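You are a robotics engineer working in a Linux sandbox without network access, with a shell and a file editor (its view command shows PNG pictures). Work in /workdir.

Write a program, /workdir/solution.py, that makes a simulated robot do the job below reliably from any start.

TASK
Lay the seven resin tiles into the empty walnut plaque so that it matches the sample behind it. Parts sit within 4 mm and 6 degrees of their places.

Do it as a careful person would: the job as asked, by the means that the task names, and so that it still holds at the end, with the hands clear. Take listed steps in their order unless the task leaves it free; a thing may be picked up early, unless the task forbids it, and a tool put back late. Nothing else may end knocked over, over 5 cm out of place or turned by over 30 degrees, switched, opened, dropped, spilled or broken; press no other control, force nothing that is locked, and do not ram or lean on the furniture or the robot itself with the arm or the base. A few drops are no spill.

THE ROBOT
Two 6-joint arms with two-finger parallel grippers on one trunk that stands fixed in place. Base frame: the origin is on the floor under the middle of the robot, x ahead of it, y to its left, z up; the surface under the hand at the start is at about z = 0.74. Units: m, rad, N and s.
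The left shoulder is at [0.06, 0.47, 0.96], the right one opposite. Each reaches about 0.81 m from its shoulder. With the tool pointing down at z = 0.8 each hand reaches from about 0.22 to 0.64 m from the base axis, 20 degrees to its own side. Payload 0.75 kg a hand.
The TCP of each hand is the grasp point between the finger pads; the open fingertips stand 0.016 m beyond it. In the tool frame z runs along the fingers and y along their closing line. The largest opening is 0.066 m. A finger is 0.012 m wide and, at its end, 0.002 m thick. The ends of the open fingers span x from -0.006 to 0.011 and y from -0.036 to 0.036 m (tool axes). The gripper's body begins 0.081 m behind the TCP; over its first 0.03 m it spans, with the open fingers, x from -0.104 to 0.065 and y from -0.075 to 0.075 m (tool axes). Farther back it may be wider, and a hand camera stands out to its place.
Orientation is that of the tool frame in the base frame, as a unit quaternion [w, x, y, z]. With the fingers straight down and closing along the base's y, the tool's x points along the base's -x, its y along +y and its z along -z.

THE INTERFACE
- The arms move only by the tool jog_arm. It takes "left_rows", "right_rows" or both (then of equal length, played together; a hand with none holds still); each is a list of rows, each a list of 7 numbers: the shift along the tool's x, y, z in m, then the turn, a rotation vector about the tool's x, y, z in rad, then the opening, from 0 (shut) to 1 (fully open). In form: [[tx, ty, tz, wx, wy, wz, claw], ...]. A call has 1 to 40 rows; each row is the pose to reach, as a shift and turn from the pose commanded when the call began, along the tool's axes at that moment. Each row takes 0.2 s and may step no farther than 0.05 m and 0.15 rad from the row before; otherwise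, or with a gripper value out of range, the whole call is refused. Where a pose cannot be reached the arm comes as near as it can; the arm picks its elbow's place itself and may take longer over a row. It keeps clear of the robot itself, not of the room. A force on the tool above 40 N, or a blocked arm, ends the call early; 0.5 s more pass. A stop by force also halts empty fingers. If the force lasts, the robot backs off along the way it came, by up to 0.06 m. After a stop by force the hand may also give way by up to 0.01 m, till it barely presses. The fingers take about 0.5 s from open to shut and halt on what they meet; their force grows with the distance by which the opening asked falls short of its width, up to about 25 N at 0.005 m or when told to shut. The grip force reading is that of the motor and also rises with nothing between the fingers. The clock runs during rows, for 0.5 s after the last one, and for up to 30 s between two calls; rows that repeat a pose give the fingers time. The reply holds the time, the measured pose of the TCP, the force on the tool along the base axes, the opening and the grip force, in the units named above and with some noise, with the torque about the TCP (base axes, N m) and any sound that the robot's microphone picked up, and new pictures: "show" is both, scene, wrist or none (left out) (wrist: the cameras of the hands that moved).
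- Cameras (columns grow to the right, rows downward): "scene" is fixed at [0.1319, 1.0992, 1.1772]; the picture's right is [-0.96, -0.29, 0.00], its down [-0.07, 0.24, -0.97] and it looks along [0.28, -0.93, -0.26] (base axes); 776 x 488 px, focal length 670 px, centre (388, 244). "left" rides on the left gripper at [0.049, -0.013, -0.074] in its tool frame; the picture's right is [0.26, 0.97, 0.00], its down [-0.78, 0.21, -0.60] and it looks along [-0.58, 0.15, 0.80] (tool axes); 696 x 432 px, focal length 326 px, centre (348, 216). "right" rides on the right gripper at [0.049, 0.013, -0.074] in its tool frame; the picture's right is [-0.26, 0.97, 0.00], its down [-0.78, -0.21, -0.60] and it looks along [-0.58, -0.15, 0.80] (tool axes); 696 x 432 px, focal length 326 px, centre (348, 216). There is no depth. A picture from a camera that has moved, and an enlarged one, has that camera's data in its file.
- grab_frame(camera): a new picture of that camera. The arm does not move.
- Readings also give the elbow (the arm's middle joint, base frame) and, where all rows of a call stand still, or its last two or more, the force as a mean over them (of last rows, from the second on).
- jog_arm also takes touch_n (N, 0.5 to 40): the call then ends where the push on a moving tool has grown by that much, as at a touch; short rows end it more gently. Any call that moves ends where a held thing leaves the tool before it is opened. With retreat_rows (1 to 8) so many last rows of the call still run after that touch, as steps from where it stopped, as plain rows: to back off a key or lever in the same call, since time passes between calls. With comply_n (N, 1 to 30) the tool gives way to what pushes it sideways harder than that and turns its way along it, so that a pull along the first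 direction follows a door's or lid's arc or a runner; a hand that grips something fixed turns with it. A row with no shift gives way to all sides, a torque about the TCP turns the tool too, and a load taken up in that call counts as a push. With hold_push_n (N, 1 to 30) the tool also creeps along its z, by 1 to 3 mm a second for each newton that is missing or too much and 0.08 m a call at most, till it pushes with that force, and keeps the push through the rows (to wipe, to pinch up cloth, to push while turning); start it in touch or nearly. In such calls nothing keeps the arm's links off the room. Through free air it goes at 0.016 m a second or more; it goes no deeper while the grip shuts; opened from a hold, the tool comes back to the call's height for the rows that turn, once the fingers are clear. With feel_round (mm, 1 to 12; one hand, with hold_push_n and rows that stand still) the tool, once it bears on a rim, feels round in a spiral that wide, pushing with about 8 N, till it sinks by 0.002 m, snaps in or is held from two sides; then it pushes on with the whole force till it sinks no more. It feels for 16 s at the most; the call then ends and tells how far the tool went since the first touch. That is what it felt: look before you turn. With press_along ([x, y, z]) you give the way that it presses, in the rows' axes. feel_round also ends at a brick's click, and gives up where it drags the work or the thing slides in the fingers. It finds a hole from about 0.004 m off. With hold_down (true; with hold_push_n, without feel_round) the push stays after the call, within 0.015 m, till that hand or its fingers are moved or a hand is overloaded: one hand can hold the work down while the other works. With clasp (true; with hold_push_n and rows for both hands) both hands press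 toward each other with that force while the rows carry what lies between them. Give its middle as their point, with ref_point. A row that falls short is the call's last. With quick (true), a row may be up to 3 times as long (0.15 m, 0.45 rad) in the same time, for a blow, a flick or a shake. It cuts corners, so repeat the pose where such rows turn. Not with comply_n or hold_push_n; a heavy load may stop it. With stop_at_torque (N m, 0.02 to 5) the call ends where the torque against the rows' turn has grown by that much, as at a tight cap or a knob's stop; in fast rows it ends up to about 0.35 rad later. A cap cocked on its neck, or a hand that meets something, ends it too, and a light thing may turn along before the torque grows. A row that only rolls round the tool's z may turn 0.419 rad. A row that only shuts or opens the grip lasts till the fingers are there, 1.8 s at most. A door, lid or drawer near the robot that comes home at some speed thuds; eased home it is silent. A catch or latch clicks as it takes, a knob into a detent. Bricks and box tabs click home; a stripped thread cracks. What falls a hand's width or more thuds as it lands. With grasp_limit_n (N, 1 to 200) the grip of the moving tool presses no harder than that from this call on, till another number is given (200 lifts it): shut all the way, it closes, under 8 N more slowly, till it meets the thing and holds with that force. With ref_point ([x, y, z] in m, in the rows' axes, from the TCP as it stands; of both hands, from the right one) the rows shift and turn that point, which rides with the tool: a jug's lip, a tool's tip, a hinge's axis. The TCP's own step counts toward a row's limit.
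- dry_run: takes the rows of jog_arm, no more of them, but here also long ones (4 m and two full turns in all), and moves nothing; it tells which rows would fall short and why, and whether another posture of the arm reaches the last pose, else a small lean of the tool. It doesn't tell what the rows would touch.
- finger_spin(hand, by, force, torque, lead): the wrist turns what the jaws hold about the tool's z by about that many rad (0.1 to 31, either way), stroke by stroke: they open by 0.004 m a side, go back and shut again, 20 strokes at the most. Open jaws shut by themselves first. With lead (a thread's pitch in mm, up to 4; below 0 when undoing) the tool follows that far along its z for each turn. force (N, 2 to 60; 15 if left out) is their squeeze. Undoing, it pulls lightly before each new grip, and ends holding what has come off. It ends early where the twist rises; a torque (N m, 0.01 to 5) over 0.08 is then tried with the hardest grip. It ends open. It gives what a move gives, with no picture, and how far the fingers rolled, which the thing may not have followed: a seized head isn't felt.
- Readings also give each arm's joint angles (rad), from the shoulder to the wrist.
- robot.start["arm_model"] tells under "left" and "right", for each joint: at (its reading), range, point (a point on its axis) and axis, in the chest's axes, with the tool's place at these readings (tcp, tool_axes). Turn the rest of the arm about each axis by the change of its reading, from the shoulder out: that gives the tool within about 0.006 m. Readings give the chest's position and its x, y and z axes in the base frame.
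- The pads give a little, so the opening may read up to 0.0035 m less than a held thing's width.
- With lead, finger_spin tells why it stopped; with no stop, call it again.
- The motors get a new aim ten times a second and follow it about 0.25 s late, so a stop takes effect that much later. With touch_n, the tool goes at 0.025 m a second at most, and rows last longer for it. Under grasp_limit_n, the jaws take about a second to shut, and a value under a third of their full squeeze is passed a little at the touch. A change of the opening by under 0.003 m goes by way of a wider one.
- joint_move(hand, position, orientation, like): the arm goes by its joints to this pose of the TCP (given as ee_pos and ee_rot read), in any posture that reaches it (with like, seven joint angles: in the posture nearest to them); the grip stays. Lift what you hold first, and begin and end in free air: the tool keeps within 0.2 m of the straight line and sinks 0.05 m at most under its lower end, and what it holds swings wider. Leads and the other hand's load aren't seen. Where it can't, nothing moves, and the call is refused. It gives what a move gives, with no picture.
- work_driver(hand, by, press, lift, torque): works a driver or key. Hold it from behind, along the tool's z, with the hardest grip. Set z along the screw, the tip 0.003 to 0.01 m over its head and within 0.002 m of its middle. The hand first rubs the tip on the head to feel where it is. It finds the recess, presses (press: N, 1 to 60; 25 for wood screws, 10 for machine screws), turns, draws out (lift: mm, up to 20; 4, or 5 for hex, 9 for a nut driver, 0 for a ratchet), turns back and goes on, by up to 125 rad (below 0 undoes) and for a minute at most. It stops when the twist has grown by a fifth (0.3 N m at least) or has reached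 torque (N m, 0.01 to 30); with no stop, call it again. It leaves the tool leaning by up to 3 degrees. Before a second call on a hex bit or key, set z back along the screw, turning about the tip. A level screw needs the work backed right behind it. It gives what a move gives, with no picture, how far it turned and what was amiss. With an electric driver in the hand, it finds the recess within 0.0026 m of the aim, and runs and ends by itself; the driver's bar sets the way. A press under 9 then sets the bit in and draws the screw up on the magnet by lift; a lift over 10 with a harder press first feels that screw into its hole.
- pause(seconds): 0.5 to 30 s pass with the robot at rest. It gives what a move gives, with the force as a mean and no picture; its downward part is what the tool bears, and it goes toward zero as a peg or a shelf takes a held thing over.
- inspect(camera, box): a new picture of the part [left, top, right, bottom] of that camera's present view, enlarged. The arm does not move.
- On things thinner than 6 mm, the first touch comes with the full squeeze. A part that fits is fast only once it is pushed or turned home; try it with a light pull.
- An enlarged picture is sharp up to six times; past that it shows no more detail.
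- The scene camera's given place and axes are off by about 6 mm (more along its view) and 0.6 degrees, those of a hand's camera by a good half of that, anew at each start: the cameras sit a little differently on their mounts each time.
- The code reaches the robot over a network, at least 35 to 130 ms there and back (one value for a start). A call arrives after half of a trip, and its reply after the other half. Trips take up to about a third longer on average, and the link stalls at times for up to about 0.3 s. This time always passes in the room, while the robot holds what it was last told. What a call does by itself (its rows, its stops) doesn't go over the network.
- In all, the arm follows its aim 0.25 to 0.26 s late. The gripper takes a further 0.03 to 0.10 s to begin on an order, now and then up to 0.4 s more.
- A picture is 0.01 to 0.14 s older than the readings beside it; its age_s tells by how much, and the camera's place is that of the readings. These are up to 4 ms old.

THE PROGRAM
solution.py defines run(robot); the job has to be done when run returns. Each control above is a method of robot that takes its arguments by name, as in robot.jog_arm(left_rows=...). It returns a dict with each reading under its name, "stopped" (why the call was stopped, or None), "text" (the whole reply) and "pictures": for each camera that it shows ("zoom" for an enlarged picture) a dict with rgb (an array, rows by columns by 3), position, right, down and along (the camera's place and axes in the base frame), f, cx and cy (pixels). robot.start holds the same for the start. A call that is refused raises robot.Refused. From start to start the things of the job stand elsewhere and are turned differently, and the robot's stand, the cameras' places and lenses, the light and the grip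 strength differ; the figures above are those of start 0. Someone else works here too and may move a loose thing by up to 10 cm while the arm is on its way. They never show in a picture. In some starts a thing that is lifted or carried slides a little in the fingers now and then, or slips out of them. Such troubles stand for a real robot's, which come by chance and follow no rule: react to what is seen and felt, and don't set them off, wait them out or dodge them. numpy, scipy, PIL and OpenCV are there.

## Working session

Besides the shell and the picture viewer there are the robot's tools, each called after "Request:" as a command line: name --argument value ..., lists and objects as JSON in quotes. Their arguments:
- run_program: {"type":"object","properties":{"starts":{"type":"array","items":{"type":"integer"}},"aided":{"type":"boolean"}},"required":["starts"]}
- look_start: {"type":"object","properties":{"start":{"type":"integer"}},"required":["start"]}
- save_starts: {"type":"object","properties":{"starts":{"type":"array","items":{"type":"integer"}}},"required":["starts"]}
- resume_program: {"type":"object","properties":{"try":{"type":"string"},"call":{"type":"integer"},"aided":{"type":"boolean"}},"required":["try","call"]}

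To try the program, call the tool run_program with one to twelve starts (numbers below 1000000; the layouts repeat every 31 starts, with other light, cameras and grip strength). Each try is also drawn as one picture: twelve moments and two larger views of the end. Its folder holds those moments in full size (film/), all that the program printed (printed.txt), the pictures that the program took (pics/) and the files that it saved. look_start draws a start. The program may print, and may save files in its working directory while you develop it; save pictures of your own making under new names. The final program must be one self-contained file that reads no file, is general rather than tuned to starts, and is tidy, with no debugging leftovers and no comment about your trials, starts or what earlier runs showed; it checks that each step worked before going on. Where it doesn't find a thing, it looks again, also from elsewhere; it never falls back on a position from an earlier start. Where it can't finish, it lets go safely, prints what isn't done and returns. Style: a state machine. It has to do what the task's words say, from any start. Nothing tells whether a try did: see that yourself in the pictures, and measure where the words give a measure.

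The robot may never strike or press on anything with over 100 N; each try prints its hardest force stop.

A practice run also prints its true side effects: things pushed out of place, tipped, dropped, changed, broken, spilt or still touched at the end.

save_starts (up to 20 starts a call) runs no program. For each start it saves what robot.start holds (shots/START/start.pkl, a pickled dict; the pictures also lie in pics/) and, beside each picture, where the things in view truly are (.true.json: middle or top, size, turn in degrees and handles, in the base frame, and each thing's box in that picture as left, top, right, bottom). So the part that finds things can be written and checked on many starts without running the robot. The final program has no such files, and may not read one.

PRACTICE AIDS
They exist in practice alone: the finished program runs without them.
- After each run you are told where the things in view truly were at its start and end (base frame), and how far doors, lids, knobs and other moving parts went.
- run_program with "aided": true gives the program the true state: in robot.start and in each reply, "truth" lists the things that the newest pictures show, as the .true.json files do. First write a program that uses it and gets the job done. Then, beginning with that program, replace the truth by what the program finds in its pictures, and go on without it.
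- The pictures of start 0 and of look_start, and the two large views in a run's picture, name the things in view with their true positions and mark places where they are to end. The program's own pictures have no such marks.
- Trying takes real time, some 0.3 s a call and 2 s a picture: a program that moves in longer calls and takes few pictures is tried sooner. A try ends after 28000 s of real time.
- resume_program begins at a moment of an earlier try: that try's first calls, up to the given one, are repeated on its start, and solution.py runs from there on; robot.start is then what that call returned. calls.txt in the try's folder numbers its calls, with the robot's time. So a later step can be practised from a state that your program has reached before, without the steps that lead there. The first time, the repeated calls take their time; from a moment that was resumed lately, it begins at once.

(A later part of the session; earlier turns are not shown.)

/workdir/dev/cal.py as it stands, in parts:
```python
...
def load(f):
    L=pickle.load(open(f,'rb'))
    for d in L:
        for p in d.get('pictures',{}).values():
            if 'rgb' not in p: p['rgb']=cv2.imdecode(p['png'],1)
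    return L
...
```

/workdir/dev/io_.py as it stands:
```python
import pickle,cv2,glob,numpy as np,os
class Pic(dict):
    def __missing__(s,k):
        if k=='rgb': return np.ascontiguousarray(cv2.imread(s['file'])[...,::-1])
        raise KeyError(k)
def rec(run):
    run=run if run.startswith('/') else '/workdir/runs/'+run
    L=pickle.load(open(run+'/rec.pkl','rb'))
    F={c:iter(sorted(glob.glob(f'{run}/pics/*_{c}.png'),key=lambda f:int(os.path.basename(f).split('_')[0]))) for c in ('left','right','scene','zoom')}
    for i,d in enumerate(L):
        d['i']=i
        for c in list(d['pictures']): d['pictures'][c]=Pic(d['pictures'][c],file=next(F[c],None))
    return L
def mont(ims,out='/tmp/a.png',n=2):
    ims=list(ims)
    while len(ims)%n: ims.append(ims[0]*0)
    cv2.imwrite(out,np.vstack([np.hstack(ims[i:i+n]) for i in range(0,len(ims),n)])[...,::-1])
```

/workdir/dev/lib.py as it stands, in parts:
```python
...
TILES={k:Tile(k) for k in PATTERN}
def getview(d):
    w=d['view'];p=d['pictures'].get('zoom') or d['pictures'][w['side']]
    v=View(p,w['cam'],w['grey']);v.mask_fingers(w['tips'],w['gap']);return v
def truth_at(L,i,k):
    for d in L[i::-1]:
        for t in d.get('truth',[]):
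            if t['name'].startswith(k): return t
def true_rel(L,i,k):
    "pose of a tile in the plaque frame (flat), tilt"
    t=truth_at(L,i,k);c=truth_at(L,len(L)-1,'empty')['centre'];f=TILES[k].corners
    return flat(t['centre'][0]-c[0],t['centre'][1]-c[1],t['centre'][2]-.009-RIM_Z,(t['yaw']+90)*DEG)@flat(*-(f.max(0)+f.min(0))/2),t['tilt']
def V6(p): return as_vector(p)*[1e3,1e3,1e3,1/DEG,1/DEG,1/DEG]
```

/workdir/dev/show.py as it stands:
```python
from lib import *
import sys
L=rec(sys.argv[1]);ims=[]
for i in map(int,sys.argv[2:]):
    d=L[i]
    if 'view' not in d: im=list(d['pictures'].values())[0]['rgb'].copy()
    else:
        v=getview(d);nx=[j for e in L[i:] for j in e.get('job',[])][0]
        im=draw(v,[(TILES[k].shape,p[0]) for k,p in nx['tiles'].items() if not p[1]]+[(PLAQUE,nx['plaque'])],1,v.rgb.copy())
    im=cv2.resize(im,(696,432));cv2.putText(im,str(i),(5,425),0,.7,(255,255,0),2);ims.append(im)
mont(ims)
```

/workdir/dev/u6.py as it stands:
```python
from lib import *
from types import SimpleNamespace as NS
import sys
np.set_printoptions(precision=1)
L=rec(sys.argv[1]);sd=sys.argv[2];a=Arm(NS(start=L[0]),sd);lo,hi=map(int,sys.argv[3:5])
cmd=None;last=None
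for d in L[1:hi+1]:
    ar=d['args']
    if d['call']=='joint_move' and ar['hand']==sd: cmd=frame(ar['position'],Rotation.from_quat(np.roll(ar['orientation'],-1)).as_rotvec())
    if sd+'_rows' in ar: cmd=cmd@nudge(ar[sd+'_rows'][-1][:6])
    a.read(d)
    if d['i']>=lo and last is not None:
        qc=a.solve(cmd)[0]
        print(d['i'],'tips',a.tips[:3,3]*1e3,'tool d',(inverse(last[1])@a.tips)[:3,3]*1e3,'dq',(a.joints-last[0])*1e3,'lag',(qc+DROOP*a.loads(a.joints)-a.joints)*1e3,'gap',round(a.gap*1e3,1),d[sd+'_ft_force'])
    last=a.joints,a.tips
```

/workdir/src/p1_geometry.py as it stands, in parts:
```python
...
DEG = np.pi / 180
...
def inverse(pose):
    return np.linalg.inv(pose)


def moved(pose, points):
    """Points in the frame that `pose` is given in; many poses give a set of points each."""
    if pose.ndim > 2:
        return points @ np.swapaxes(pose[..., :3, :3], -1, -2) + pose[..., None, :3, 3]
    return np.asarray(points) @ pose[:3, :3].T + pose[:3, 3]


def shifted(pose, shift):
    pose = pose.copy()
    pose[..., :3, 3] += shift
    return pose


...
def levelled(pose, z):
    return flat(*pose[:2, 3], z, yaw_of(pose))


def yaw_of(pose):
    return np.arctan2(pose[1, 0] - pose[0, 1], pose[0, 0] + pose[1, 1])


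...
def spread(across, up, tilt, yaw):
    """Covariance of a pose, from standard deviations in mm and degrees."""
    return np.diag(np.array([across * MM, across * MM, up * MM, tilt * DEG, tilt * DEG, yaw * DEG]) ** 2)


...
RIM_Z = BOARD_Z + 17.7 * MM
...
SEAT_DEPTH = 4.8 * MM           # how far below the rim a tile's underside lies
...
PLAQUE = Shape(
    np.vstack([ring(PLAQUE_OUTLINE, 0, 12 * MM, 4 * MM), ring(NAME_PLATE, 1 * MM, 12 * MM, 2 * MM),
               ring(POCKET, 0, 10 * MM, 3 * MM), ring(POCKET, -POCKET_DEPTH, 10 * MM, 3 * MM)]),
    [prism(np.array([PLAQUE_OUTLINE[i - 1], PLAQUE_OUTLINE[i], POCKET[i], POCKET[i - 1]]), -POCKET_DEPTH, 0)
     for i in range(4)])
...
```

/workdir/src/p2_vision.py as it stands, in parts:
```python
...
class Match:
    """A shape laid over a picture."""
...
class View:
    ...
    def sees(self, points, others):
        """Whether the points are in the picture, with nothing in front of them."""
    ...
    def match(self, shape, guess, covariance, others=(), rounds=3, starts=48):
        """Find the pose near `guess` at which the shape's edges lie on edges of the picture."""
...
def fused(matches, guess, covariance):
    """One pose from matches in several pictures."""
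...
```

```bash
cd /workdir/dev; cat > w3.py <<'E'
from lib import *
import sys
t=TILES['white'];t.shape.tint=(-.25,0,.9)
for run in sys.argv[1:]:
    L=rec(run);n=0;last=None
    for d in L:
        w=d.get('view')
        if not w: continue
        nx=[j for e in L[d['i']:] for j in e.get('job',[])][0]
        p,lost,seated=nx['tiles']['white']
        if lost: continue
        if w['held'] is not None and w['tile']=='white': p=w['tips']@w['held']
        if run=='014_start8' and 320<d['i']<500: continue
        v=getview(d)
        if not v.sees(p[None,:3,3],())[0]: continue
        oth=[(PLAQUE,w['plaque'])]+[(TILES[k].shape,q[0]) for k,q in nx['tiles'].items() if k!='white' and not q[1]]
        ms=[v.match(t.shape,levelled(p,p[2,3])@a if w['held'] is None else p@a,spread(4,3,.4,4),oth) for a in t.look_alikes]
        tr=truth_at(L,d['i'],'white')
        k=np.argmin([abs(np.angle(np.exp(1j*(yaw_of(m.pose)-(tr['yaw']+90)*DEG)))) for m in ms])
        print(run[4:],d['i'],'held' if w['held'] is not None and w['tile']=='white' else 'seat' if seated else '    ','d%.2f'%np.linalg.norm(v.pose[:3,3]-p[:3,3]),'zoom' in d['pictures'],'believed ok' if k==0 else 'WRONG',np.roll([m.merit for m in ms],-k),ms[k].pieces)
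E
python w3.py 014_start8 014_start16 014_start13 014_start1 013_start0 013_start4| cut -c1-260
```

```text
start8 27      d0.33 False believed ok [0.57 0.53 0.55] 22
start8 28      d0.35 False believed ok [0.79 0.7  0.65] 44
start8 59      d0.17 False believed ok [0.61 0.57 0.57] 26
start8 123      d0.45 False believed ok [0.59 0.5  0.51] 46
start8 150      d0.45 False believed ok [0.53 0.47 0.48] 46
start8 170      d0.45 False believed ok [0.58 0.48 0.5 ] 46
start8 195      d0.45 False believed ok [0.59 0.48 0.5 ] 46
start8 238      d0.45 False believed ok [0.61 0.5  0.51] 46
start8 275      d0.45 False believed ok [0.59 0.49 0.49] 46
start8 284      d0.15 False WRONG [0.87 0.63 0.83] 32
start8 285      d0.15 False believed ok [0.86 0.64 0.65] 38
start8 286      d0.15 False believed ok [0.86 0.64 0.65] 36
start8 291 held d0.11 False believed ok [0.8  0.66 0.58] 19
start8 293 held d0.11 False believed ok [0.75 0.61 0.5 ] 21
start8 300      d0.17 False believed ok [0.84 0.62 0.65] 36
start8 304      d0.15 False believed ok [0.81 0.56 0.51] 26
start8 308 held d0.11 False believed ok [0.61 0.54 0.52] 26
start8 313      d0.17 False believed ok [0.81 0.55 0.51] 26
start8 314      d0.16 False believed ok [0.81 0.55 0.53] 26
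start8 318 held d0.11 False believed ok [0.6  0.5  0.51] 26
start8 504      d0.17 False believed ok [0.81 0.54 0.52] 26
start8 505      d0.15 False believed ok [0.81 0.55 0.53] 26
start8 509 held d0.11 False believed ok [0.61 0.53 0.49] 26
start8 514      d0.17 False believed ok [0.77 0.55 0.47] 26
start8 515      d0.15 False believed ok [0.81 0.56 0.53] 26
start8 520 held d0.11 False believed ok [0.63 0.54 0.56] 25
start8 521 held d0.11 False believed ok [0.54 0.49 0.56] 27
start8 522 held d0.11 False believed ok [0.58 0.53 0.58] 16
start8 530      d0.17 False believed ok [0.85 0.67 0.66] 30
start8 531 seat d0.29 False believed ok [0.79 0.61 0.54] 30
start8 532 seat d0.29 True believed ok [0.72 0.61 0.57] 21
start8 534 seat d0.29 False believed ok [0.78 0.6  0.72] 29
start8 535 seat d0.29 True believed ok [0.85 0.69 0.71] 42
start8 536 seat d0.30 False believed ok [0.84 0.6  0.73] 35
start8 537 seat d0.30 True believed ok [0.86 0.63 0.72] 38
start16 27      d0.35 False believed ok [0.59 0.55 0.58] 39
start16 28      d0.34 False believed ok [0.86 0.76 0.71] 41
start16 54      d0.54 False believed ok [0.57 0.5  0.55] 41
start16 58      d0.20 False believed ok [0.72 0.58 0.62] 46
start16 64      d0.19 False believed ok [0.69 0.55 0.57] 42
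start16 96      d0.45 False believed ok [0.6  0.51 0.51] 46
start16 99      d0.54 False believed ok [0.58 0.51 0.56] 41
start16 142      d0.54 False believed ok [0.6  0.52 0.57] 41
start16 145      d0.26 False believed ok [0.72 0.63 0.54] 45
start16 149      d0.24 False believed ok [0.7  0.69 0.59] 42
start16 157      d0.41 False believed ok [0.74 0.67 0.66] 36
start16 173      d0.44 False believed ok [0.53 0.62 0.5 ] 19
start16 194      d0.45 False believed ok [0.6  0.5  0.51] 46
start16 197      d0.54 False believed ok [0.57 0.52 0.57] 41
start16 226      d0.43 False believed ok [0.72 0.73 0.61] 14
start16 270      d0.54 False believed ok [0.57 0.51 0.54] 41
start16 284      d0.45 False believed ok [0.6  0.51 0.51] 46
start16 287      d0.54 False believed ok [0.57 0.5  0.54] 41
start16 310      d0.54 False believed ok [0.56 0.49 0.53] 40
start16 324      d0.45 False believed ok [0.6  0.52 0.54] 46
start16 327      d0.54 False believed ok [0.56 0.5  0.54] 41
start16 348      d0.54 False believed ok [0.56 0.5  0.54] 41
start16 365      d0.45 False believed ok [0.59 0.5  0.55] 46
start16 368      d0.54 False believed ok [0.57 0.5  0.54] 41
start16 375      d0.14 False believed ok [0.83 0.71 0.65] 44
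start16 381 held d0.11 False believed ok [0.74 0.73 0.62] 31
start16 383 held d0.11 False believed ok [0.65 0.66 0.59] 27
start16 384 held d0.11 False believed ok [0.77 0.71 0.73] 29
start16 391 held d0.11 False believed ok [0.69 0.59 0.61] 21
start16 397      d0.17 False believed ok [0.81 0.72 0.6 ] 34
start16 399 seat d0.29 False believed ok [0.85 0.7  0.66] 26
start16 400 seat d0.29 True believed ok [0.85 0.58 0.54] 26
start16 402 seat d0.29 False believed ok [0.76 0.68 0.64] 23
start16 403 seat d0.29 True believed ok [0.78 0.59 0.61] 23
start16 404 seat d0.29 False believed ok [0.77 0.67 0.66] 15
start16 405 seat d0.29 True believed ok [0.78 0.59 0.62] 26
start13 28      d0.34 False believed ok [0.61 0.54 0.53] 38
start13 29      d0.34 False believed ok [0.81 0.72 0.67] 44
start13 45      d0.45 False believed ok [0.56 0.49 0.5 ] 46
start13 48      d0.52 False believed ok [0.57 0.54 0.57] 28
start13 72      d0.44 False believed ok [0.57 0.48 0.5 ] 46
start13 75      d0.52 False believed ok [0.51 0.55 0.49] 33
start13 81      d0.16 False believed ok [0.83 0.64 0.61] 47
start13 90      d0.16 False believed ok [0.77 0.64 0.6 ] 34
start13 122      d0.45 False believed ok [0.6  0.49 0.51] 46
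start13 125      d0.52 False believed ok [0.59 0.56 0.6 ] 26
start13 156      d0.52 False believed ok [0.59 0.59 0.6 ] 26
start13 160      d0.25 False believed ok [0.55 0.49 0.54] 34
start13 176      d0.40 False believed ok [0.63 0.63 0.61] 28
start13 223      d0.52 False believed ok [0.57 0.54 0.53] 29
start13 238      d0.37 False believed ok [0.84 0.71 0.7 ] 31
start13 240      d0.19 False believed ok [0.6  0.61 0.53] 28
start13 246      d0.17 False believed ok [0.75 0.69 0.54] 32
start13 265      d0.40 False believed ok [0.53 0.53 0.55] 22
start13 293      d0.45 False believed ok [0.56 0.49 0.51] 46
start13 296      d0.52 False believed ok [0.65 0.64 0.61] 24
start13 302      d0.14 False believed ok [0.77 0.6  0.67] 36
start13 307 held d0.10 False believed ok [0.67 0.62 0.51] 21
start13 309 held d0.10 False believed ok [0.64 0.57 0.57] 22
start13 316      d0.16 False believed ok [0.78 0.54 0.63] 23
start13 320      d0.15 False believed ok [0.74 0.51 0.52] 38
start13 324 held d0.11 False believed ok [0.65 0.57 0.48] 20
start13 325 held d0.11 False believed ok [0.73 0.67 0.56] 20
start13 326 held d0.11 False believed ok [0.68 0.59 0.51] 20
start13 338      d0.17 False believed ok [0.77 0.56 0.6 ] 38
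start13 339 seat d0.30 False believed ok [0.55 0.54 0.43] 25
start13 340 seat d0.30 True believed ok [0.65 0.64 0.45] 25
start13 342 seat d0.29 False believed ok [0.81 0.65 0.65] 38
start13 343 seat d0.29 True believed ok [0.81 0.65 0.59] 47
start13 344 seat d0.30 False believed ok [0.78 0.61 0.65] 37
start13 345 seat d0.30 True believed ok [0.77 0.57 0.64] 41
start1 27      d0.35 False believed ok [0.55 0.55 0.53] 34
start1 28      d0.34 False believed ok [0.88 0.77 0.71] 44
start1 38      d0.44 False believed ok [0.53 0.52 0.53] 32
start1 45      d0.47 False believed ok [0.58 0.56 0.58] 33
start1 72      d0.43 False believed ok [0.69 0.69 0.55] 24
start1 75      d0.18 False believed ok [0.68 0.66 0.55] 32
start1 80      d0.17 False believed ok [0.68 0.49 0.47] 22
start1 98      d0.43 False believed ok [0.68 0.58 0.51] 24
start1 144      d0.43 False believed ok [0.66 0.56 0.52] 21
start1 184      d0.46 False believed ok [0.64 0.53 0.54] 42
start1 187      d0.55 False believed ok [0.55 0.49 0.54] 32
start1 216      d0.43 False believed ok [0.68 0.69 0.53] 24
start1 264      d0.43 False believed ok [0.67 0.6  0.52] 26
start1 268      d0.16 False believed ok [0.87 0.63 0.63] 34
start1 273 held d0.12 False believed ok [0.76 0.5  0.7 ] 21
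start1 274 held d0.12 False believed ok [0.73 0.53 0.68] 22
start1 275 held d0.12 False believed ok [0.8  0.54 0.61] 22
start1 282 held d0.12 False believed ok [0.8  0.55 0.7 ] 21
start1 288      d0.17 False believed ok [0.82 0.54 0.6 ] 26
start1 289 seat d0.30 False believed ok [0.83 0.67 0.68] 34
start1 290 seat d0.30 True believed ok [0.71 0.59 0.5 ] 25
start1 292 seat d0.29 False believed ok [0.78 0.64 0.6 ] 16
start1 293 seat d0.29 True believed ok [0.81 0.66 0.63] 35
start1 294 seat d0.29 False believed ok [0.8  0.66 0.57] 32
start1 295 seat d0.29 True believed ok [0.8  0.61 0.58] 33
start0 28      d0.34 False believed ok [0.55 0.52 0.55] 38
start0 29      d0.34 False believed ok [0.87 0.74 0.7 ] 44
start0 89      d0.18 False believed ok [0.72 0.7  0.62] 20
start0 93      d0.16 False believed ok [0.56 0.54 0.59] 10
start0 166      d0.25 False believed ok [0.64 0.57 0.52] 45
start0 170      d0.24 False believed ok [0.63 0.56 0.56] 45
start0 178      d0.40 False believed ok [0.6  0.59 0.62] 35
start0 251      d0.15 False believed ok [0.83 0.64 0.66] 38
start0 257 held d0.11 False believed ok [0.62 0.62 0.48] 22
start0 259 held d0.11 False believed ok [0.58 0.49 0.47] 22
start0 266      d0.17 False believed ok [0.76 0.6  0.59] 40
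start0 270      d0.15 False believed ok [0.73 0.5  0.52] 38
start0 274 held d0.11 False believed ok [0.71 0.62 0.51] 21
start0 275 held d0.11 False believed ok [0.64 0.6  0.5 ] 20
start0 276 held d0.11 False believed ok [0.68 0.61 0.56] 20
start0 284      d0.16 False believed ok [0.82 0.61 0.63] 34
start0 286 seat d0.25 False believed ok [0.75 0.58 0.66] 28
start0 287 seat d0.25 False believed ok [0.8  0.77 0.67] 37
start4 27      d0.34 False believed ok [0.6  0.52 0.54] 37
start4 28      d0.33 False believed ok [0.82 0.7  0.66] 44
start4 55      d0.19 False believed ok [0.64 0.48 0.61] 46
start4 61      d0.18 False believed ok [0.59 0.46 0.54] 44
start4 224      d0.15 False believed ok [0.84 0.65 0.63] 39
start4 229 held d0.11 False believed ok [0.74 0.64 0.58] 32
start4 231 held d0.11 False believed ok [0.58 0.48 0.45] 30
start4 239      d0.16 False believed ok [0.75 0.59 0.59] 40
start4 243      d0.15 False believed ok [0.75 0.52 0.53] 38
start4 249 held d0.12 False believed ok [0.74 0.65 0.55] 22
start4 250 held d0.12 False believed ok [0.61 0.57 0.54] 23
start4 251 held d0.12 False believed ok [0.68 0.61 0.52] 22
start4 260      d0.17 False believed ok [0.82 0.63 0.64] 38
start4 262 seat d0.25 False believed ok [0.76 0.62 0.69] 27
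start4 263 seat d0.25 False believed ok [0.85 0.79 0.68] 34
```

```bash
cd /workdir/dev; cat > w4.py <<'E'
from lib import *
import sys
for run in sys.argv[1:]:
    L=rec(run);T=L[-1]['time_s'];rows=sum(len(v) for d in L for k,v in d['args'].items() if k.endswith('_rows'));n=sum(d['call']=='jog_arm' for d in L)
    print(run,T,'rows',rows*.2,'calls',n,n*.6,'pics',sum(len(d['pictures']) for d in L))
E
python w4.py 014_start13 014_start1; ls -l --time-style=full-iso ../runs/014_start13 ../runs/014_start8 | cut -c30-; sed -n 48,63p ../runs/014_start8/out.txt | cut -c1-150;  python u6.py 014_start8 right 158 169; grep -c "" ../runs/014_start8/calls.txt; python - <<'E'
from lib import *
L=rec('014_start8')
for d in L[156:172]:
    for t in d.get('truth',[]):
        if t['name'][:5] in('green','empty'): print(d['i'],t['name'][:5],t['centre'],t['yaw'],t.get('tilt'))
E
```

```text
014_start13 813.5 rows 565.8000000000001 calls 318 190.79999999999998 pics 132
014_start1 691.0 rows 476.8 calls 273 163.79999999999998 pics 114


789 1970-01-01 00:00:00.000000000 +0000 calls.txt
096 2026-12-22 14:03:27.418962726 +0000 film
494 1970-01-01 00:00:00.000000000 +0000 film.png
081 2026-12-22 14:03:12.295877265 +0000 out.txt
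288 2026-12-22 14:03:09.524339507 +0000 pics
279 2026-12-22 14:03:12.298962259 +0000 printed.txt
629 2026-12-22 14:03:12.310962259 +0000 rec.pkl
381 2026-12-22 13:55:43.523472070 +0000 solution.py



725 1970-01-01 00:00:00.000000000 +0000 calls.txt
096 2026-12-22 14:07:10.738969631 +0000 film
856 1970-01-01 00:00:00.000000000 +0000 film.png
818 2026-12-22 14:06:48.854968955 +0000 out.txt
480 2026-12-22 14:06:46.763827678 +0000 pics
 31 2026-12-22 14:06:48.854968955 +0000 printed.txt
653 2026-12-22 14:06:48.878968955 +0000 rec.pkl
381 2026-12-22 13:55:43.083018967 +0000 solution.py
#139-141 344s insert>slide rel 0.6 0.0 2.4 -0.2 0.0 0.1
#142-145 353s slide>release off 2.0 -1.0 4.6 0.2 -0.8 0.7
#146-147 355s release>withdraw
#148-149 361s withdraw>inspect
#150-156 0s inspect>plan bl(1.9,1.4,0.2) or(-1.0,-1.1,0.1) te(1.0,1.5,-0.2) gr(UP 3.8,-0.3,3.5,-0.1,-7.2,1.6)
#157-156 0s plan>approach == green right FINAL c3.5 h12 l6 w43.2 room 2.7 seated False
#157-159 383s approach>plan at 564.4 -166.5 759.4 0.0 -0.0 2.8 tilt 0
#160-159 383s plan>approach == green right FINAL c3.5 h12 l6 w43.2 room 2.7 seated False
#160-160 385s approach>plan at 569.8 -164.7 759.2 0.2 -0.1 -163.2 tilt 0
#161-160 385s plan>approach == green right FINAL c5.8 h106 l12 w36.4 room 2.7 seated False
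#161-161 390s approach>plan at 575.0 -165.5 765.0 -1.2 -7.0 2.2 tilt 7
#162-161 390s plan>approach == green right FINAL c3.5 h12 l6 w43.2 room 2.7 seated False
#162-162 395s approach>grasp at 573.1 -166.6 758.2 0.0 -7.9 2.1 tilt 8
#163-167 405s grasp>withdraw
#168-169 411s withdraw>inspect
#170-176 0s inspect>plan bl(1.8,1.3,0.2) or(-1.0,-1.0,0.0) te(1.1,0.9,-0.0) gr(UP 3.9,-1.1,2.1,0.7,-7.9,1.5)
538
156 green [0.563, -0.163, 0.774] -89.0 7
156 empty [0.532, -0.11, 0.758] -90.0 0
157 green [0.563, -0.163, 0.774] -89.0 7
157 empty [0.532, -0.11, 0.758] -90.0 0
158 green [0.563, -0.163, 0.774] -89.0 7
158 empty [0.532, -0.11, 0.758] -90.0 0
159 green [0.563, -0.163, 0.774] -89.0 7
159 empty [0.532, -0.11, 0.758] -90.0 0
160 green [0.563, -0.163, 0.774] -89.0 7
160 empty [0.532, -0.11, 0.758] -90.0 0
161 green [0.563, -0.163, 0.774] -89.0 7
161 empty [0.532, -0.11, 0.758] -90.0 0
162 green [0.563, -0.163, 0.774] -89.0 7
162 empty [0.532, -0.11, 0.758] -90.0 0
163 green [0.563, -0.163, 0.774] -89.0 7
163 empty [0.532, -0.11, 0.758] -90.0 0
164 green [0.563, -0.163, 0.774] -89.0 7
164 empty [0.532, -0.11, 0.758] -90.0 0
165 green [0.564, -0.162, 0.774] -89.0 7
165 empty [0.532, -0.11, 0.758] -90.0 0
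166 green [0.563, -0.163, 0.774] -89.0 7
166 empty [0.532, -0.11, 0.758] -90.0 0
167 green [0.563, -0.163, 0.774] -89.0 7
167 empty [0.532, -0.11, 0.758] -90.0 0
168 green [0.562, -0.163, 0.774] -89.0 7
168 empty [0.532, -0.11, 0.758] -90.0 0
169 green [0.562, -0.163, 0.774] -89.0 7
169 empty [0.532, -0.11, 0.758] -90.0 0
170 green [0.562, -0.163, 0.774] -89.0 7
170 empty [0.532, -0.11, 0.758] -90.0 0
171 green [0.562, -0.163, 0.774] -89.0 7
171 empty [0.532, -0.11, 0.758] -90.0 0Traceback (most recent call last):
  File "/workdir/dev/u6.py", line 11, in <module>
    a.read(d)
    ~~~~~~^^^
  File "/workdir/src/p3_arm.py", line 161, in read
    self.gap = reply[f"{self.side}_finger_gap"]
               ~~~~~^^^^^^^^^^^^^^^^^^^^^^^^^^^
KeyError: 'right_finger_gap'
```

```bash
cd /workdir/dev; sed -i "s/^    ar=d\['args'\]/    ar=d['args']\n    if 'time_s' not in d: continue/" u6.py; python u6.py 014_start8 right 138 149; python show.py 014_start8 139 149 159 160 161 162
```

```text
138 tips [ 563.5 -155.1  800.9] tool d [-73.  248.  -71.2] dq [-338.8 -337.   595.  -422.4 -144.3  617.6] lag [ 3.2 10.9 12.9 -1.7 -8.1  5.3] gap 41.9 [0.7, 0.6, 3.8]
139 tips [ 557.7 -154.1  784.1] tool d [-14.4  -2.6  10.2] dq [  5.6  25.7  11.9 -24.5 -21.   35.5] lag [ 4.4 13.4  1.4 -2.4 -4.8  2.1] gap 41.9 [-2.8, -3.9, 3.2]
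140 tips [ 560.3 -153.8  782. ] tool d [0.9 0.2 3.2] dq [-3.8  9.5 -9.8  3.5 -4.4 -3.7] lag [ -4.5  15.5 -12.2   1.1   2.9  -5.5] gap 41.9 [-7.8, -5.5, 3.0]
141 tips [ 561.7 -154.2  775.9] tool d [-2.5  0.5  5.7] dq [  0.   17.3 -10.  -15.6   1.3  12.4] lag [ 0.2 15.2 -6.9 -7.1 -8.9 10.5] gap 41.9 [-7.4, -6.6, 4.8]
142 tips [ 566.1 -160.5  779.5] tool d [ 4.4  7.2 -1.1] dq [-16.3 -11.1  12.8 -10.3 -18.2  -5.3] lag [ -8.4 -10.4   3.4  11.5  -4.8 -11.7] gap 41.9 [10.2, 9.0, -6.8]
143 tips [ 564.7 -160.7  778. ] tool d [-2.  -0.2  0.4] dq [-0.7 -0.9  7.2  0.3 -8.6  1.4] lag [-5.9 14.5  6.   2.   0.9  5.3] gap 41.6 [1.2, 1.4, 4.0]
144 tips [ 563.5 -161.2  778.3] tool d [-0.8  0.2 -1. ] dq [  0.8  -4.2   8.5 -12.3  -4.2  17.8] lag [-0.8 -8.9  4.8  4.4  7.7 -3.8] gap 41.6 [9.4, 8.2, -5.1]
145 tips [ 564.1 -160.9  778. ] tool d [ 0.3 -0.2  0.7] dq [ -0.1   1.7   0.6 -12.9  -4.7   2. ] lag [-2.5 23.   3.8  7.1  7.8  5.2] gap 41.6 [-6.0, -4.1, 7.2]
146 tips [ 564.5 -160.6  778.3] tool d [ 0.6 -0.2 -0. ] dq [ 0.2  0.  -0.3 -4.7 -1.2  8.3] lag [ 0.2 -0.9 -4.2  4.2 -0.1 -9.6] gap 41.6 [-2.1, -0.7, -1.4]
147 tips [ 565.3 -160.3  779. ] tool d [ 1.1 -0.1 -0. ] dq [-0.4 -0.  -0.3 -8.4 -2.6 -1.5] lag [ 0.6 -0.8 -3.8 12.7  2.5 -8.1] gap 49.7 [-0.2, -1.2, 0.4]
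148 tips [ 556.4 -161.6  798. ] tool d [  4.3  -0.3 -20.6] dq [  9.6 -62.6  49.6  -2.1   7.9   3.2] lag [ 5.7 -9.6  2.3  5.9  2.7  0.7] gap 49.7 [10.5, 6.8, -6.4]
149 tips [ 532.8 -166.7  832.1] tool d [  1.6   0.3 -41.7] dq [  24.4 -125.5   96.7   29.6   35.6   -8.5] lag [  6.3 -11.3   6.9   1.3  -0.7  -5.4] gap 66.0 [8.4, 6.6, -6.3]
```

View /tmp/a.png

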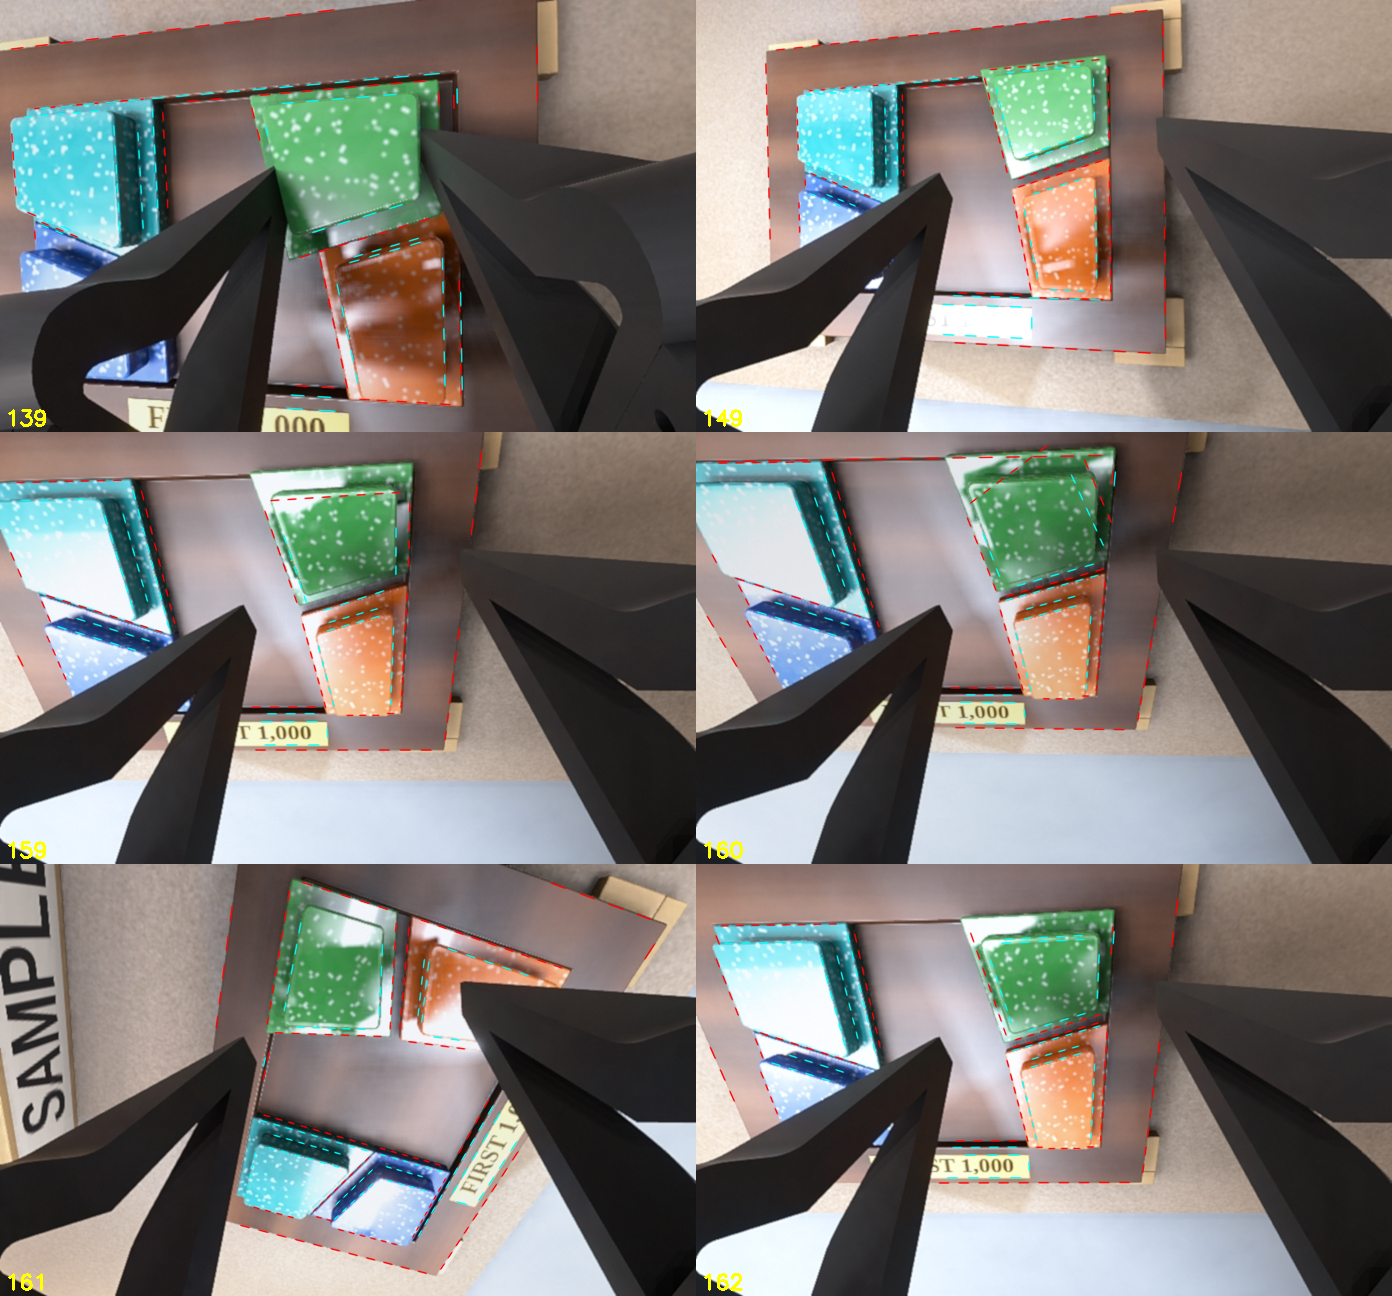

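```bash
cd /workdir/dev; python - <<'E'
from lib import *
for run in '014_start16 014_start8 014_start13 014_start1 013_start0 013_start4'.split():
  L=rec(run);last=None;print(run,end=' ')
  for d in L:
    for t in d.get('truth',[]):
        if t['name'][:5]=='empty' and (t['centre'],t['yaw'])!=last: last=t['centre'],t['yaw'];print(d['i'],t['centre'][:2],t['yaw'],end='; ')
  print()
L=rec('014_start16')
for i in (229,264,290,311): print(i,[(k[:2],V6(inverse(TILES[k].place)@true_rel(L,i,k)[0])[[0,1,5]].round(1).tolist()) for k in list(TILES)[:6]])
E
python u6.py 014_start16 right 243 264 | cut -c1-230
```

```text
014_start16 0 [0.532, -0.01] -90.0; 91 [0.531, -0.01] -90.0; 131 [0.532, -0.009] -90.0; 256 [0.533, -0.009] -90.0; 317 [0.532, -0.009] -90.0; 389 [0.533, -0.01] -90.0; 
014_start8 0 [0.532, -0.11] -90.0; 266 [0.533, -0.109] -90.0; 268 [0.533, -0.11] -90.0; 
014_start13 0 [0.532, -0.06] -90.0; 145 [0.533, -0.059] -90.0; 
014_start1 0 [0.532, 0.04] -90.0; 61 [0.531, 0.041] -90.0; 90 [0.532, 0.04] -90.0; 
013_start0 0 [0.532, -0.01] -90.0; 60 [0.532, -0.009] -90.0; 79 [0.532, -0.01] -90.0; 80 [0.531, -0.009] -90.0; 119 [0.531, -0.01] -90.0; 157 [0.531, -0.009] -90.0; 158 [0.532, -0.01] -90.0; 240 [0.532, -0.009] -90.0; 241 [0.533, -0.009] -90.0; 
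013_start4 0 [0.532, -0.01] -90.0; 212 [0.533, -0.01] -90.0; 
229 [('bl', [-1.9, 2.0, 0.0]), ('or', [-0.9, 0.0, 0.0]), ('te', [-0.1, 2.0, 0.0]), ('gr', [-0.1, 1.1, 0.0]), ('pi', [-0.9, 1.0, 0.0]), ('pu', [-62.5, -382.4, -151.0])]
264 [('bl', [-0.9, 2.0, 0.0]), ('or', [0.1, 0.0, 0.0]), ('te', [0.9, 2.0, 0.0]), ('gr', [0.9, 0.1, 0.0]), ('pi', [-0.9, 1.0, 0.0]), ('pu', [0.8, 0.9, 0.0])]
290 [('bl', [-0.9, 2.0, 0.0]), ('or', [0.1, 0.0, 0.0]), ('te', [0.9, 2.0, 0.0]), ('gr', [0.0, 2.2, 2.0]), ('pi', [-0.9, 1.0, 0.0]), ('pu', [-1.2, 1.9, 0.0])]
311 [('bl', [-0.9, 2.0, 0.0]), ('or', [-0.9, 0.0, 0.0]), ('te', [-0.1, 2.0, 0.0]), ('gr', [-2.1, 0.1, 0.0]), ('pi', [-0.9, 1.0, 0.0]), ('pu', [-0.2, 1.8, -1.0])]
243 tips [568.  -14.3 805.7] tool d [13.9 -4.4 32.6] dq [  82.8   26.2   26.3 -143.1 -195.8  434.6] lag [-0.  12.8 -5.2 -2.  -5.5  4.3] gap 25.9 [-14.7, -12.6, 2.2]
244 tips [573.  -12.8 798.6] tool d [-0.6  3.7  8.1] dq [  0.1  20.3  -8.9  -1.8 -31.5  11.8] lag [ 6.3 13.5 -2.7 -5.8 -5.7 13.4] gap 25.9 [-11.0, -9.3, 2.8]
245 tips [573.  -13.1 795.3] tool d [-2.1  0.2  2.5] dq [ -0.4   2.3   8.    5.2 -12.2 -11.8] lag [-6.3 16.8  3.2  5.1  4.5 -6.9] gap 25.9 [2.0, 2.3, 3.2]
246 tips [569.5 -15.7 789.6] tool d [-6.6 -1.4  2.4] dq [ -3.    1.   12.9  14.    5.3 -13.7] lag [ -4.5  19.1 -12.   -3.6   7.1  -0.6] gap 25.9 [-9.7, -6.6, 2.4]
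247 tips [569.6 -15.  789.2] tool d [ 0.3 -0.3  0.7] dq [  2.3   5.6 -12.5 -12.4   9.4  11.8] lag [  4.8  16.  -11.5   0.6   0.5   2.9] gap 25.9 [-15.6, -13.2, 2.5]
248 tips [570.4 -14.2 792.5] tool d [ 2.8  0.2 -2.2] dq [-0.3 -2.2 -5.7  0.6  4.5 -4.8] lag [ -5.8 -10.6  -2.8   5.7  -9.8  -7.3] gap 25.9 [-4.5, -2.7, -3.2]
249 tips [574.6 -13.9 791.5] tool d [1.6 3.4 2.1] dq [ -3.5   4.6   2.5  11.7 -25.8 -16.3] lag [ 1.  23.1  4.   1.3 -2.5  2. ] gap 25.9 [-2.0, -1.7, 6.0]
250 tips [575.7 -13.6 791.4] tool d [0.6 0.8 0.6] dq [ 0.6  0.4  1.8 -2.6 -9.1  9.2] lag [ 7.2 24.5  2.2  0.5 11.   2.3] gap 25.9 [-3.0, -3.7, 6.2]
251 tips [576.2 -13.4 792.2] tool d [ 0.9  0.3 -0.4] dq [ -1.6   3.7 -10.8   3.   10.6  -5.1] lag [ 8.7 -6.  12.4  1.4 -5.3 -1.9] gap 25.9 [11.4, 7.7, -1.9]
252 tips [576.4 -13.4 791.9] tool d [-0.1  0.2  0.2] dq [ 0.  -0.1  1.7 -0.1 -3.2 -0.5] lag [ 8.7 -6.2 11.3  1.6 -2.4 -1.5] gap 25.9 [14.4, 10.3, -1.8]
253 tips [573.2 -15.7 791.4] tool d [-3.3 -1.4 -1.7] dq [  0.6 -14.7  29.    1.3  -8.9  -4.9] lag [-5.6 21.6  0.2  4.3  1.9 -4.7] gap 25.9 [-14.6, -10.3, 5.2]
254 tips [577.7 -13.6 791.9] tool d [3.7 2.6 1.9] dq [ -1.3  16.  -30.3  -3.2   4.8   9.6] lag [ 9.2 -8.5 13.1  2.7  3.1 -4.5] gap 25.9 [16.5, 12.0, -2.8]
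255 tips [571.9 -17.5 787.8] tool d [-7.6 -2.7 -0.3] dq [ -0.5 -18.1  47.   13.7 -15.4 -16.9] lag [-5.  16.8 -4.3 -4.2  7.6  1. ] gap 25.9 [1.9, 2.2, 2.2]
256 tips [572.5 -13.8 786.2] tool d [ 1.9 -1.3  3.3] dq [  4.4  20.8 -39.9 -15.1  24.2  22.7] lag [  5.2 -12.7   7.2   3.2  -5.7  -7.8] gap 25.9 [17.3, 11.7, -4.8]
257 tips [572.6 -15.  786.1] tool d [-0.9  0.7 -0.4] dq [ -2.9 -17.9  48.1  32.6 -50.4 -31.7] lag [-10.5 -14.7   7.7  10.4 -12.  -10.6] gap 25.9 [14.8, 13.2, -4.6]
258 tips [572.9 -15.3 786.3] tool d [ 0.1  0.4 -0.2] dq [ -1.6  -2.8   7.8  10.7  -8.7 -11.3] lag [-11.4 -18.5  13.4   4.1  -9.   -6.2] gap 25.9 [14.3, 12.0, -4.6]
259 tips [573.  -17.7 786.5] tool d [-1.4  1.4 -1.4] dq [ -3.2  -8.8  18.7   8.6 -12.1 -13. ] lag [-10.5 -17.    9.5   0.2  -3.3  -0.4] gap 25.9 [16.1, 13.1, -7.0]
260 tips [573.  -17.8 786.4] tool d [-0.2  0.1 -0. ] dq [ 0.6 -2.4  6.3 -0.  -7.5  1.5] lag [-11.   -3.9   2.9  -1.6   0.6   5.6] gap 25.9 [9.3, 8.7, -3.5]
261 tips [572.8 -17.5 786.3] tool d [ 0.1 -0.3  0.2] dq [ 1.2 -0.   0.4 -3.  -1.6  2.3] lag [-1.6  3.  -4.3  5.4 -2.5 -3.6] gap 25.9 [-0.1, -0.7, -0.8]
262 tips [572.  -16.2 787.1] tool d [ 1.  -1.5 -0.3] dq [ 0.  -0.8  0.7 13.7  0.3 -9.3] lag [-1.6  3.8 -5.  -8.3 -2.8  5.7] gap 34.1 [-5.2, -2.3, -0.1]
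263 tips [570.3 -24.3 804.1] tool d [  4.    2.4 -18.3] dq [ -8.4 -61.8  67.6  10.6 -13.8 -15.7] lag [ -4.4 -12.8   7.3   3.5  -0.7  -6.7] gap 34.1 [16.4, 12.6, -5.7]
264 tips [557.2 -45.9 836.3] tool d [ -0.6  -0.1 -40.9] dq [ -17.6 -136.3  146.7   13.8    6.5  -31. ] lag [ -4.3 -13.2   1.    3.7   0.9  -2.3] gap 65.8 [6.4, 6.1, -5.4]
```

```bash
cd /workdir/dev; cat > w5.py <<'E'
from lib import *
import sys,pickle
TILES['white'].shape.tint=(-.25,0,.9)
R=[]
for run in sys.argv[2:]:
    L=rec(run)
    J=[(d['i'],j) for d in L for j in d.get('job',[])]
    for (i0,j),(i1,j1) in zip(J,J[1:]):
        if j['state']!='inspect': continue
        P=j['plaque'];ds=[L[i0]]+[d for d in L[i0+1:i1+1] if 'zoom' in d['pictures']]
        on=[k for k,p in j1['tiles'].items() if not p[1] and np.linalg.norm((inverse(P)@p[0])[:2,3])<.08]
        items={k:(TILES[k].shape,j['tiles'][k][0]) for k in on}
        for mode in (0,1):
            vs=[getview(d) for d in ds]
            if mode:
                for v in vs:
                    m=v.match(PLAQUE,P,spread(1,.5,.25,.3),list(items.values()),starts=100)
                    v.pose=P@inverse(m.pose)@v.pose
            for k in on:
                t=TILES[k];g=j['tiles'][k][0]
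                ms=[v.match(t.shape,g,spread(2,1.5,3,2.5),[(PLAQUE,P)]+[x for q,x in items.items() if q!=k],starts=100) for v in vs]
                tr,tilt=true_rel(L,i1,k);c=np.array(truth_at(L,i1,'empty')['centre'])-truth_at(L,len(L)-1,'empty')['centre'];tr=shifted(tr,-c)
                R.append(dict(run=run,i=i1,k=k,mode=mode,ms=[(m.pose,m.information,m.pieces,m.support) for m in ms],g=g,P=P,tr=tr,tilt=tilt))
pickle.dump(R,open(sys.argv[1],'wb'))
E
(python w5.py /tmp/w5a.pkl 014_start16 014_start1 &  python w5.py /tmp/w5b.pkl 014_start8 014_start13; wait)
cat > w6.py <<'E'
from lib import *
import pickle
R=pickle.load(open('/tmp/w5a.pkl','rb'))+pickle.load(open('/tmp/w5b.pkl','rb'))
for sel in ([0,1,2,3],[1,2,3],[0,1,2],[0,1],[0,2],[0,3],[0]):
  for mode in (0,1):
    E=[];Z=[];U=[];M=[]
    for r in R:
        if r['mode']!=mode: continue
        ms=[Match(*m) for m in r['ms']];M.append([m.merit for m in ms]);ms=[ms[i] for i in sel];ms=[m for m in ms if m.merit>.5];t=TILES[r['k']]
        p=fused(ms,r['g'],spread(4,3,6,5));z=(moved(p,t.corners)[:,2].max()-RIM_Z+SEAT_DEPTH)*1e3
        if r['tilt']>1: U.append(round(z,1));continue
        Z.append(z)
        p=fused(ms,levelled(p,RIM_Z-SEAT_DEPTH),spread(4,.2,.1,5))
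        E.append(V6(inverse(r['tr'])@inverse(r['P'])@p)[[0,1,5]])
    E=np.array(E);print(sel,mode,len(E),'mean',E.mean(0),'sd',E.std(0),'max',abs(E).max(0),'z',np.percentile(Z,[0,50,90,99,100]),'up',np.array(U))
print(np.percentile(M,[0,5,25,50],axis=0),np.percentile(np.max(M,1),[0,5,25,50]),np.percentile(np.mean(M,1),[0,5,25,50]))
E
python w6.py
```

```text
[0, 1, 2, 3] 0 148 mean [0.26 0.13 0.07] sd [0.64 0.58 0.22] max [2.51 1.87 0.84] z [-2.02  0.73  1.53  2.65  2.91] up [6.6 5.8 5.5]
[0, 1, 2, 3] 1 148 mean [0.18 0.02 0.08] sd [0.57 0.51 0.23] max [2.05 1.65 0.78] z [-0.65  0.69  1.62  2.44  2.61] up [6.6 6.  6.8]
[1, 2, 3] 0 148 mean [0.37 0.18 0.09] sd [0.74 0.68 0.23] max [3.57 2.76 0.77] z [-4.25  0.74  1.6   2.49  2.69] up [6.6 6.6 4.8]
[1, 2, 3] 1 148 mean [0.25 0.03 0.09] sd [0.61 0.57 0.24] max [2.88 2.31 0.72] z [-2.35  0.73  1.7   2.43  2.83] up [6.6 6.5 6.1]
[0, 1, 2] 0 148 mean [0.28 0.17 0.07] sd [0.75 0.66 0.25] max [3.14 2.31 1.05] z [-1.82  0.83  2.05  3.09  3.98] up [6.6 6.  6.3]
[0, 1, 2] 1 148 mean [0.16 0.03 0.08] sd [0.65 0.57 0.25] max [2.34 2.14 0.78] z [-0.49  0.83  2.26  3.22  3.61] up [6.6 6.1 8.5]
[0, 1] 0 148 mean [0.18 0.24 0.05] sd [0.99 0.85 0.32] max [3.96 3.57 1.31] z [-4.26  0.78  2.72  4.25  4.86] up [ 6.6 -0.6  5.8]
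[0, 1] 1 148 mean [0.06 0.07 0.05] sd [0.85 0.72 0.31] max [3.05 3.69 1.05] z [-3.18  0.89  2.95  4.86  7.39] up [6.7 1.3 9.1]
[0, 2] 0 148 mean [0.21 0.05 0.09] sd [0.65 0.55 0.25] max [2.75 1.96 0.89] z [-2.33  1.04  2.47  3.27  4.06] up [6.6 6.1 5.9]
[0, 2] 1 148 mean [0.15 0.01 0.1 ] sd [0.62 0.54 0.25] max [2.69 1.68 1.11] z [-0.57  1.01  2.14  3.2   3.37] up [6.5 5.7 5.9]
[0, 3] 0 148 mean [ 0.12 -0.01  0.07] sd [0.61 0.51 0.29] max [2.14 1.54 1.93] z [-1.15  0.86  2.08  3.88  4.4 ] up [7.  4.9 8.3]
[0, 3] 1 148 mean [0.12 0.01 0.06] sd [0.57 0.5  0.3 ] max [1.97 1.38 1.87] z [-1.25  0.9   1.98  4.03  4.33] up [7.  5.7 8.4]
[0] 0 148 mean [0.02 0.03 0.04] sd [0.91 0.63 0.38] max [3.04 2.31 1.81] z [-1.21  0.78  2.72  4.4   4.78] up [ 6.5 -0.6  6. ]
[0] 1 148 mean [-0.01  0.05  0.02] sd [0.83 0.59 0.41] max [2.9  2.53 2.04] z [-0.96  0.85  2.81  3.6   4.89] up [ 6.6 -0.7  6.1]
[[0.   0.42 0.59 0.61]
 [0.   0.57 0.66 0.66]
 [0.65 0.63 0.73 0.73]
 [0.71 0.69 0.78 0.77]] [0.68 0.73 0.78 0.82] [0.52 0.6  0.7  0.73]
```

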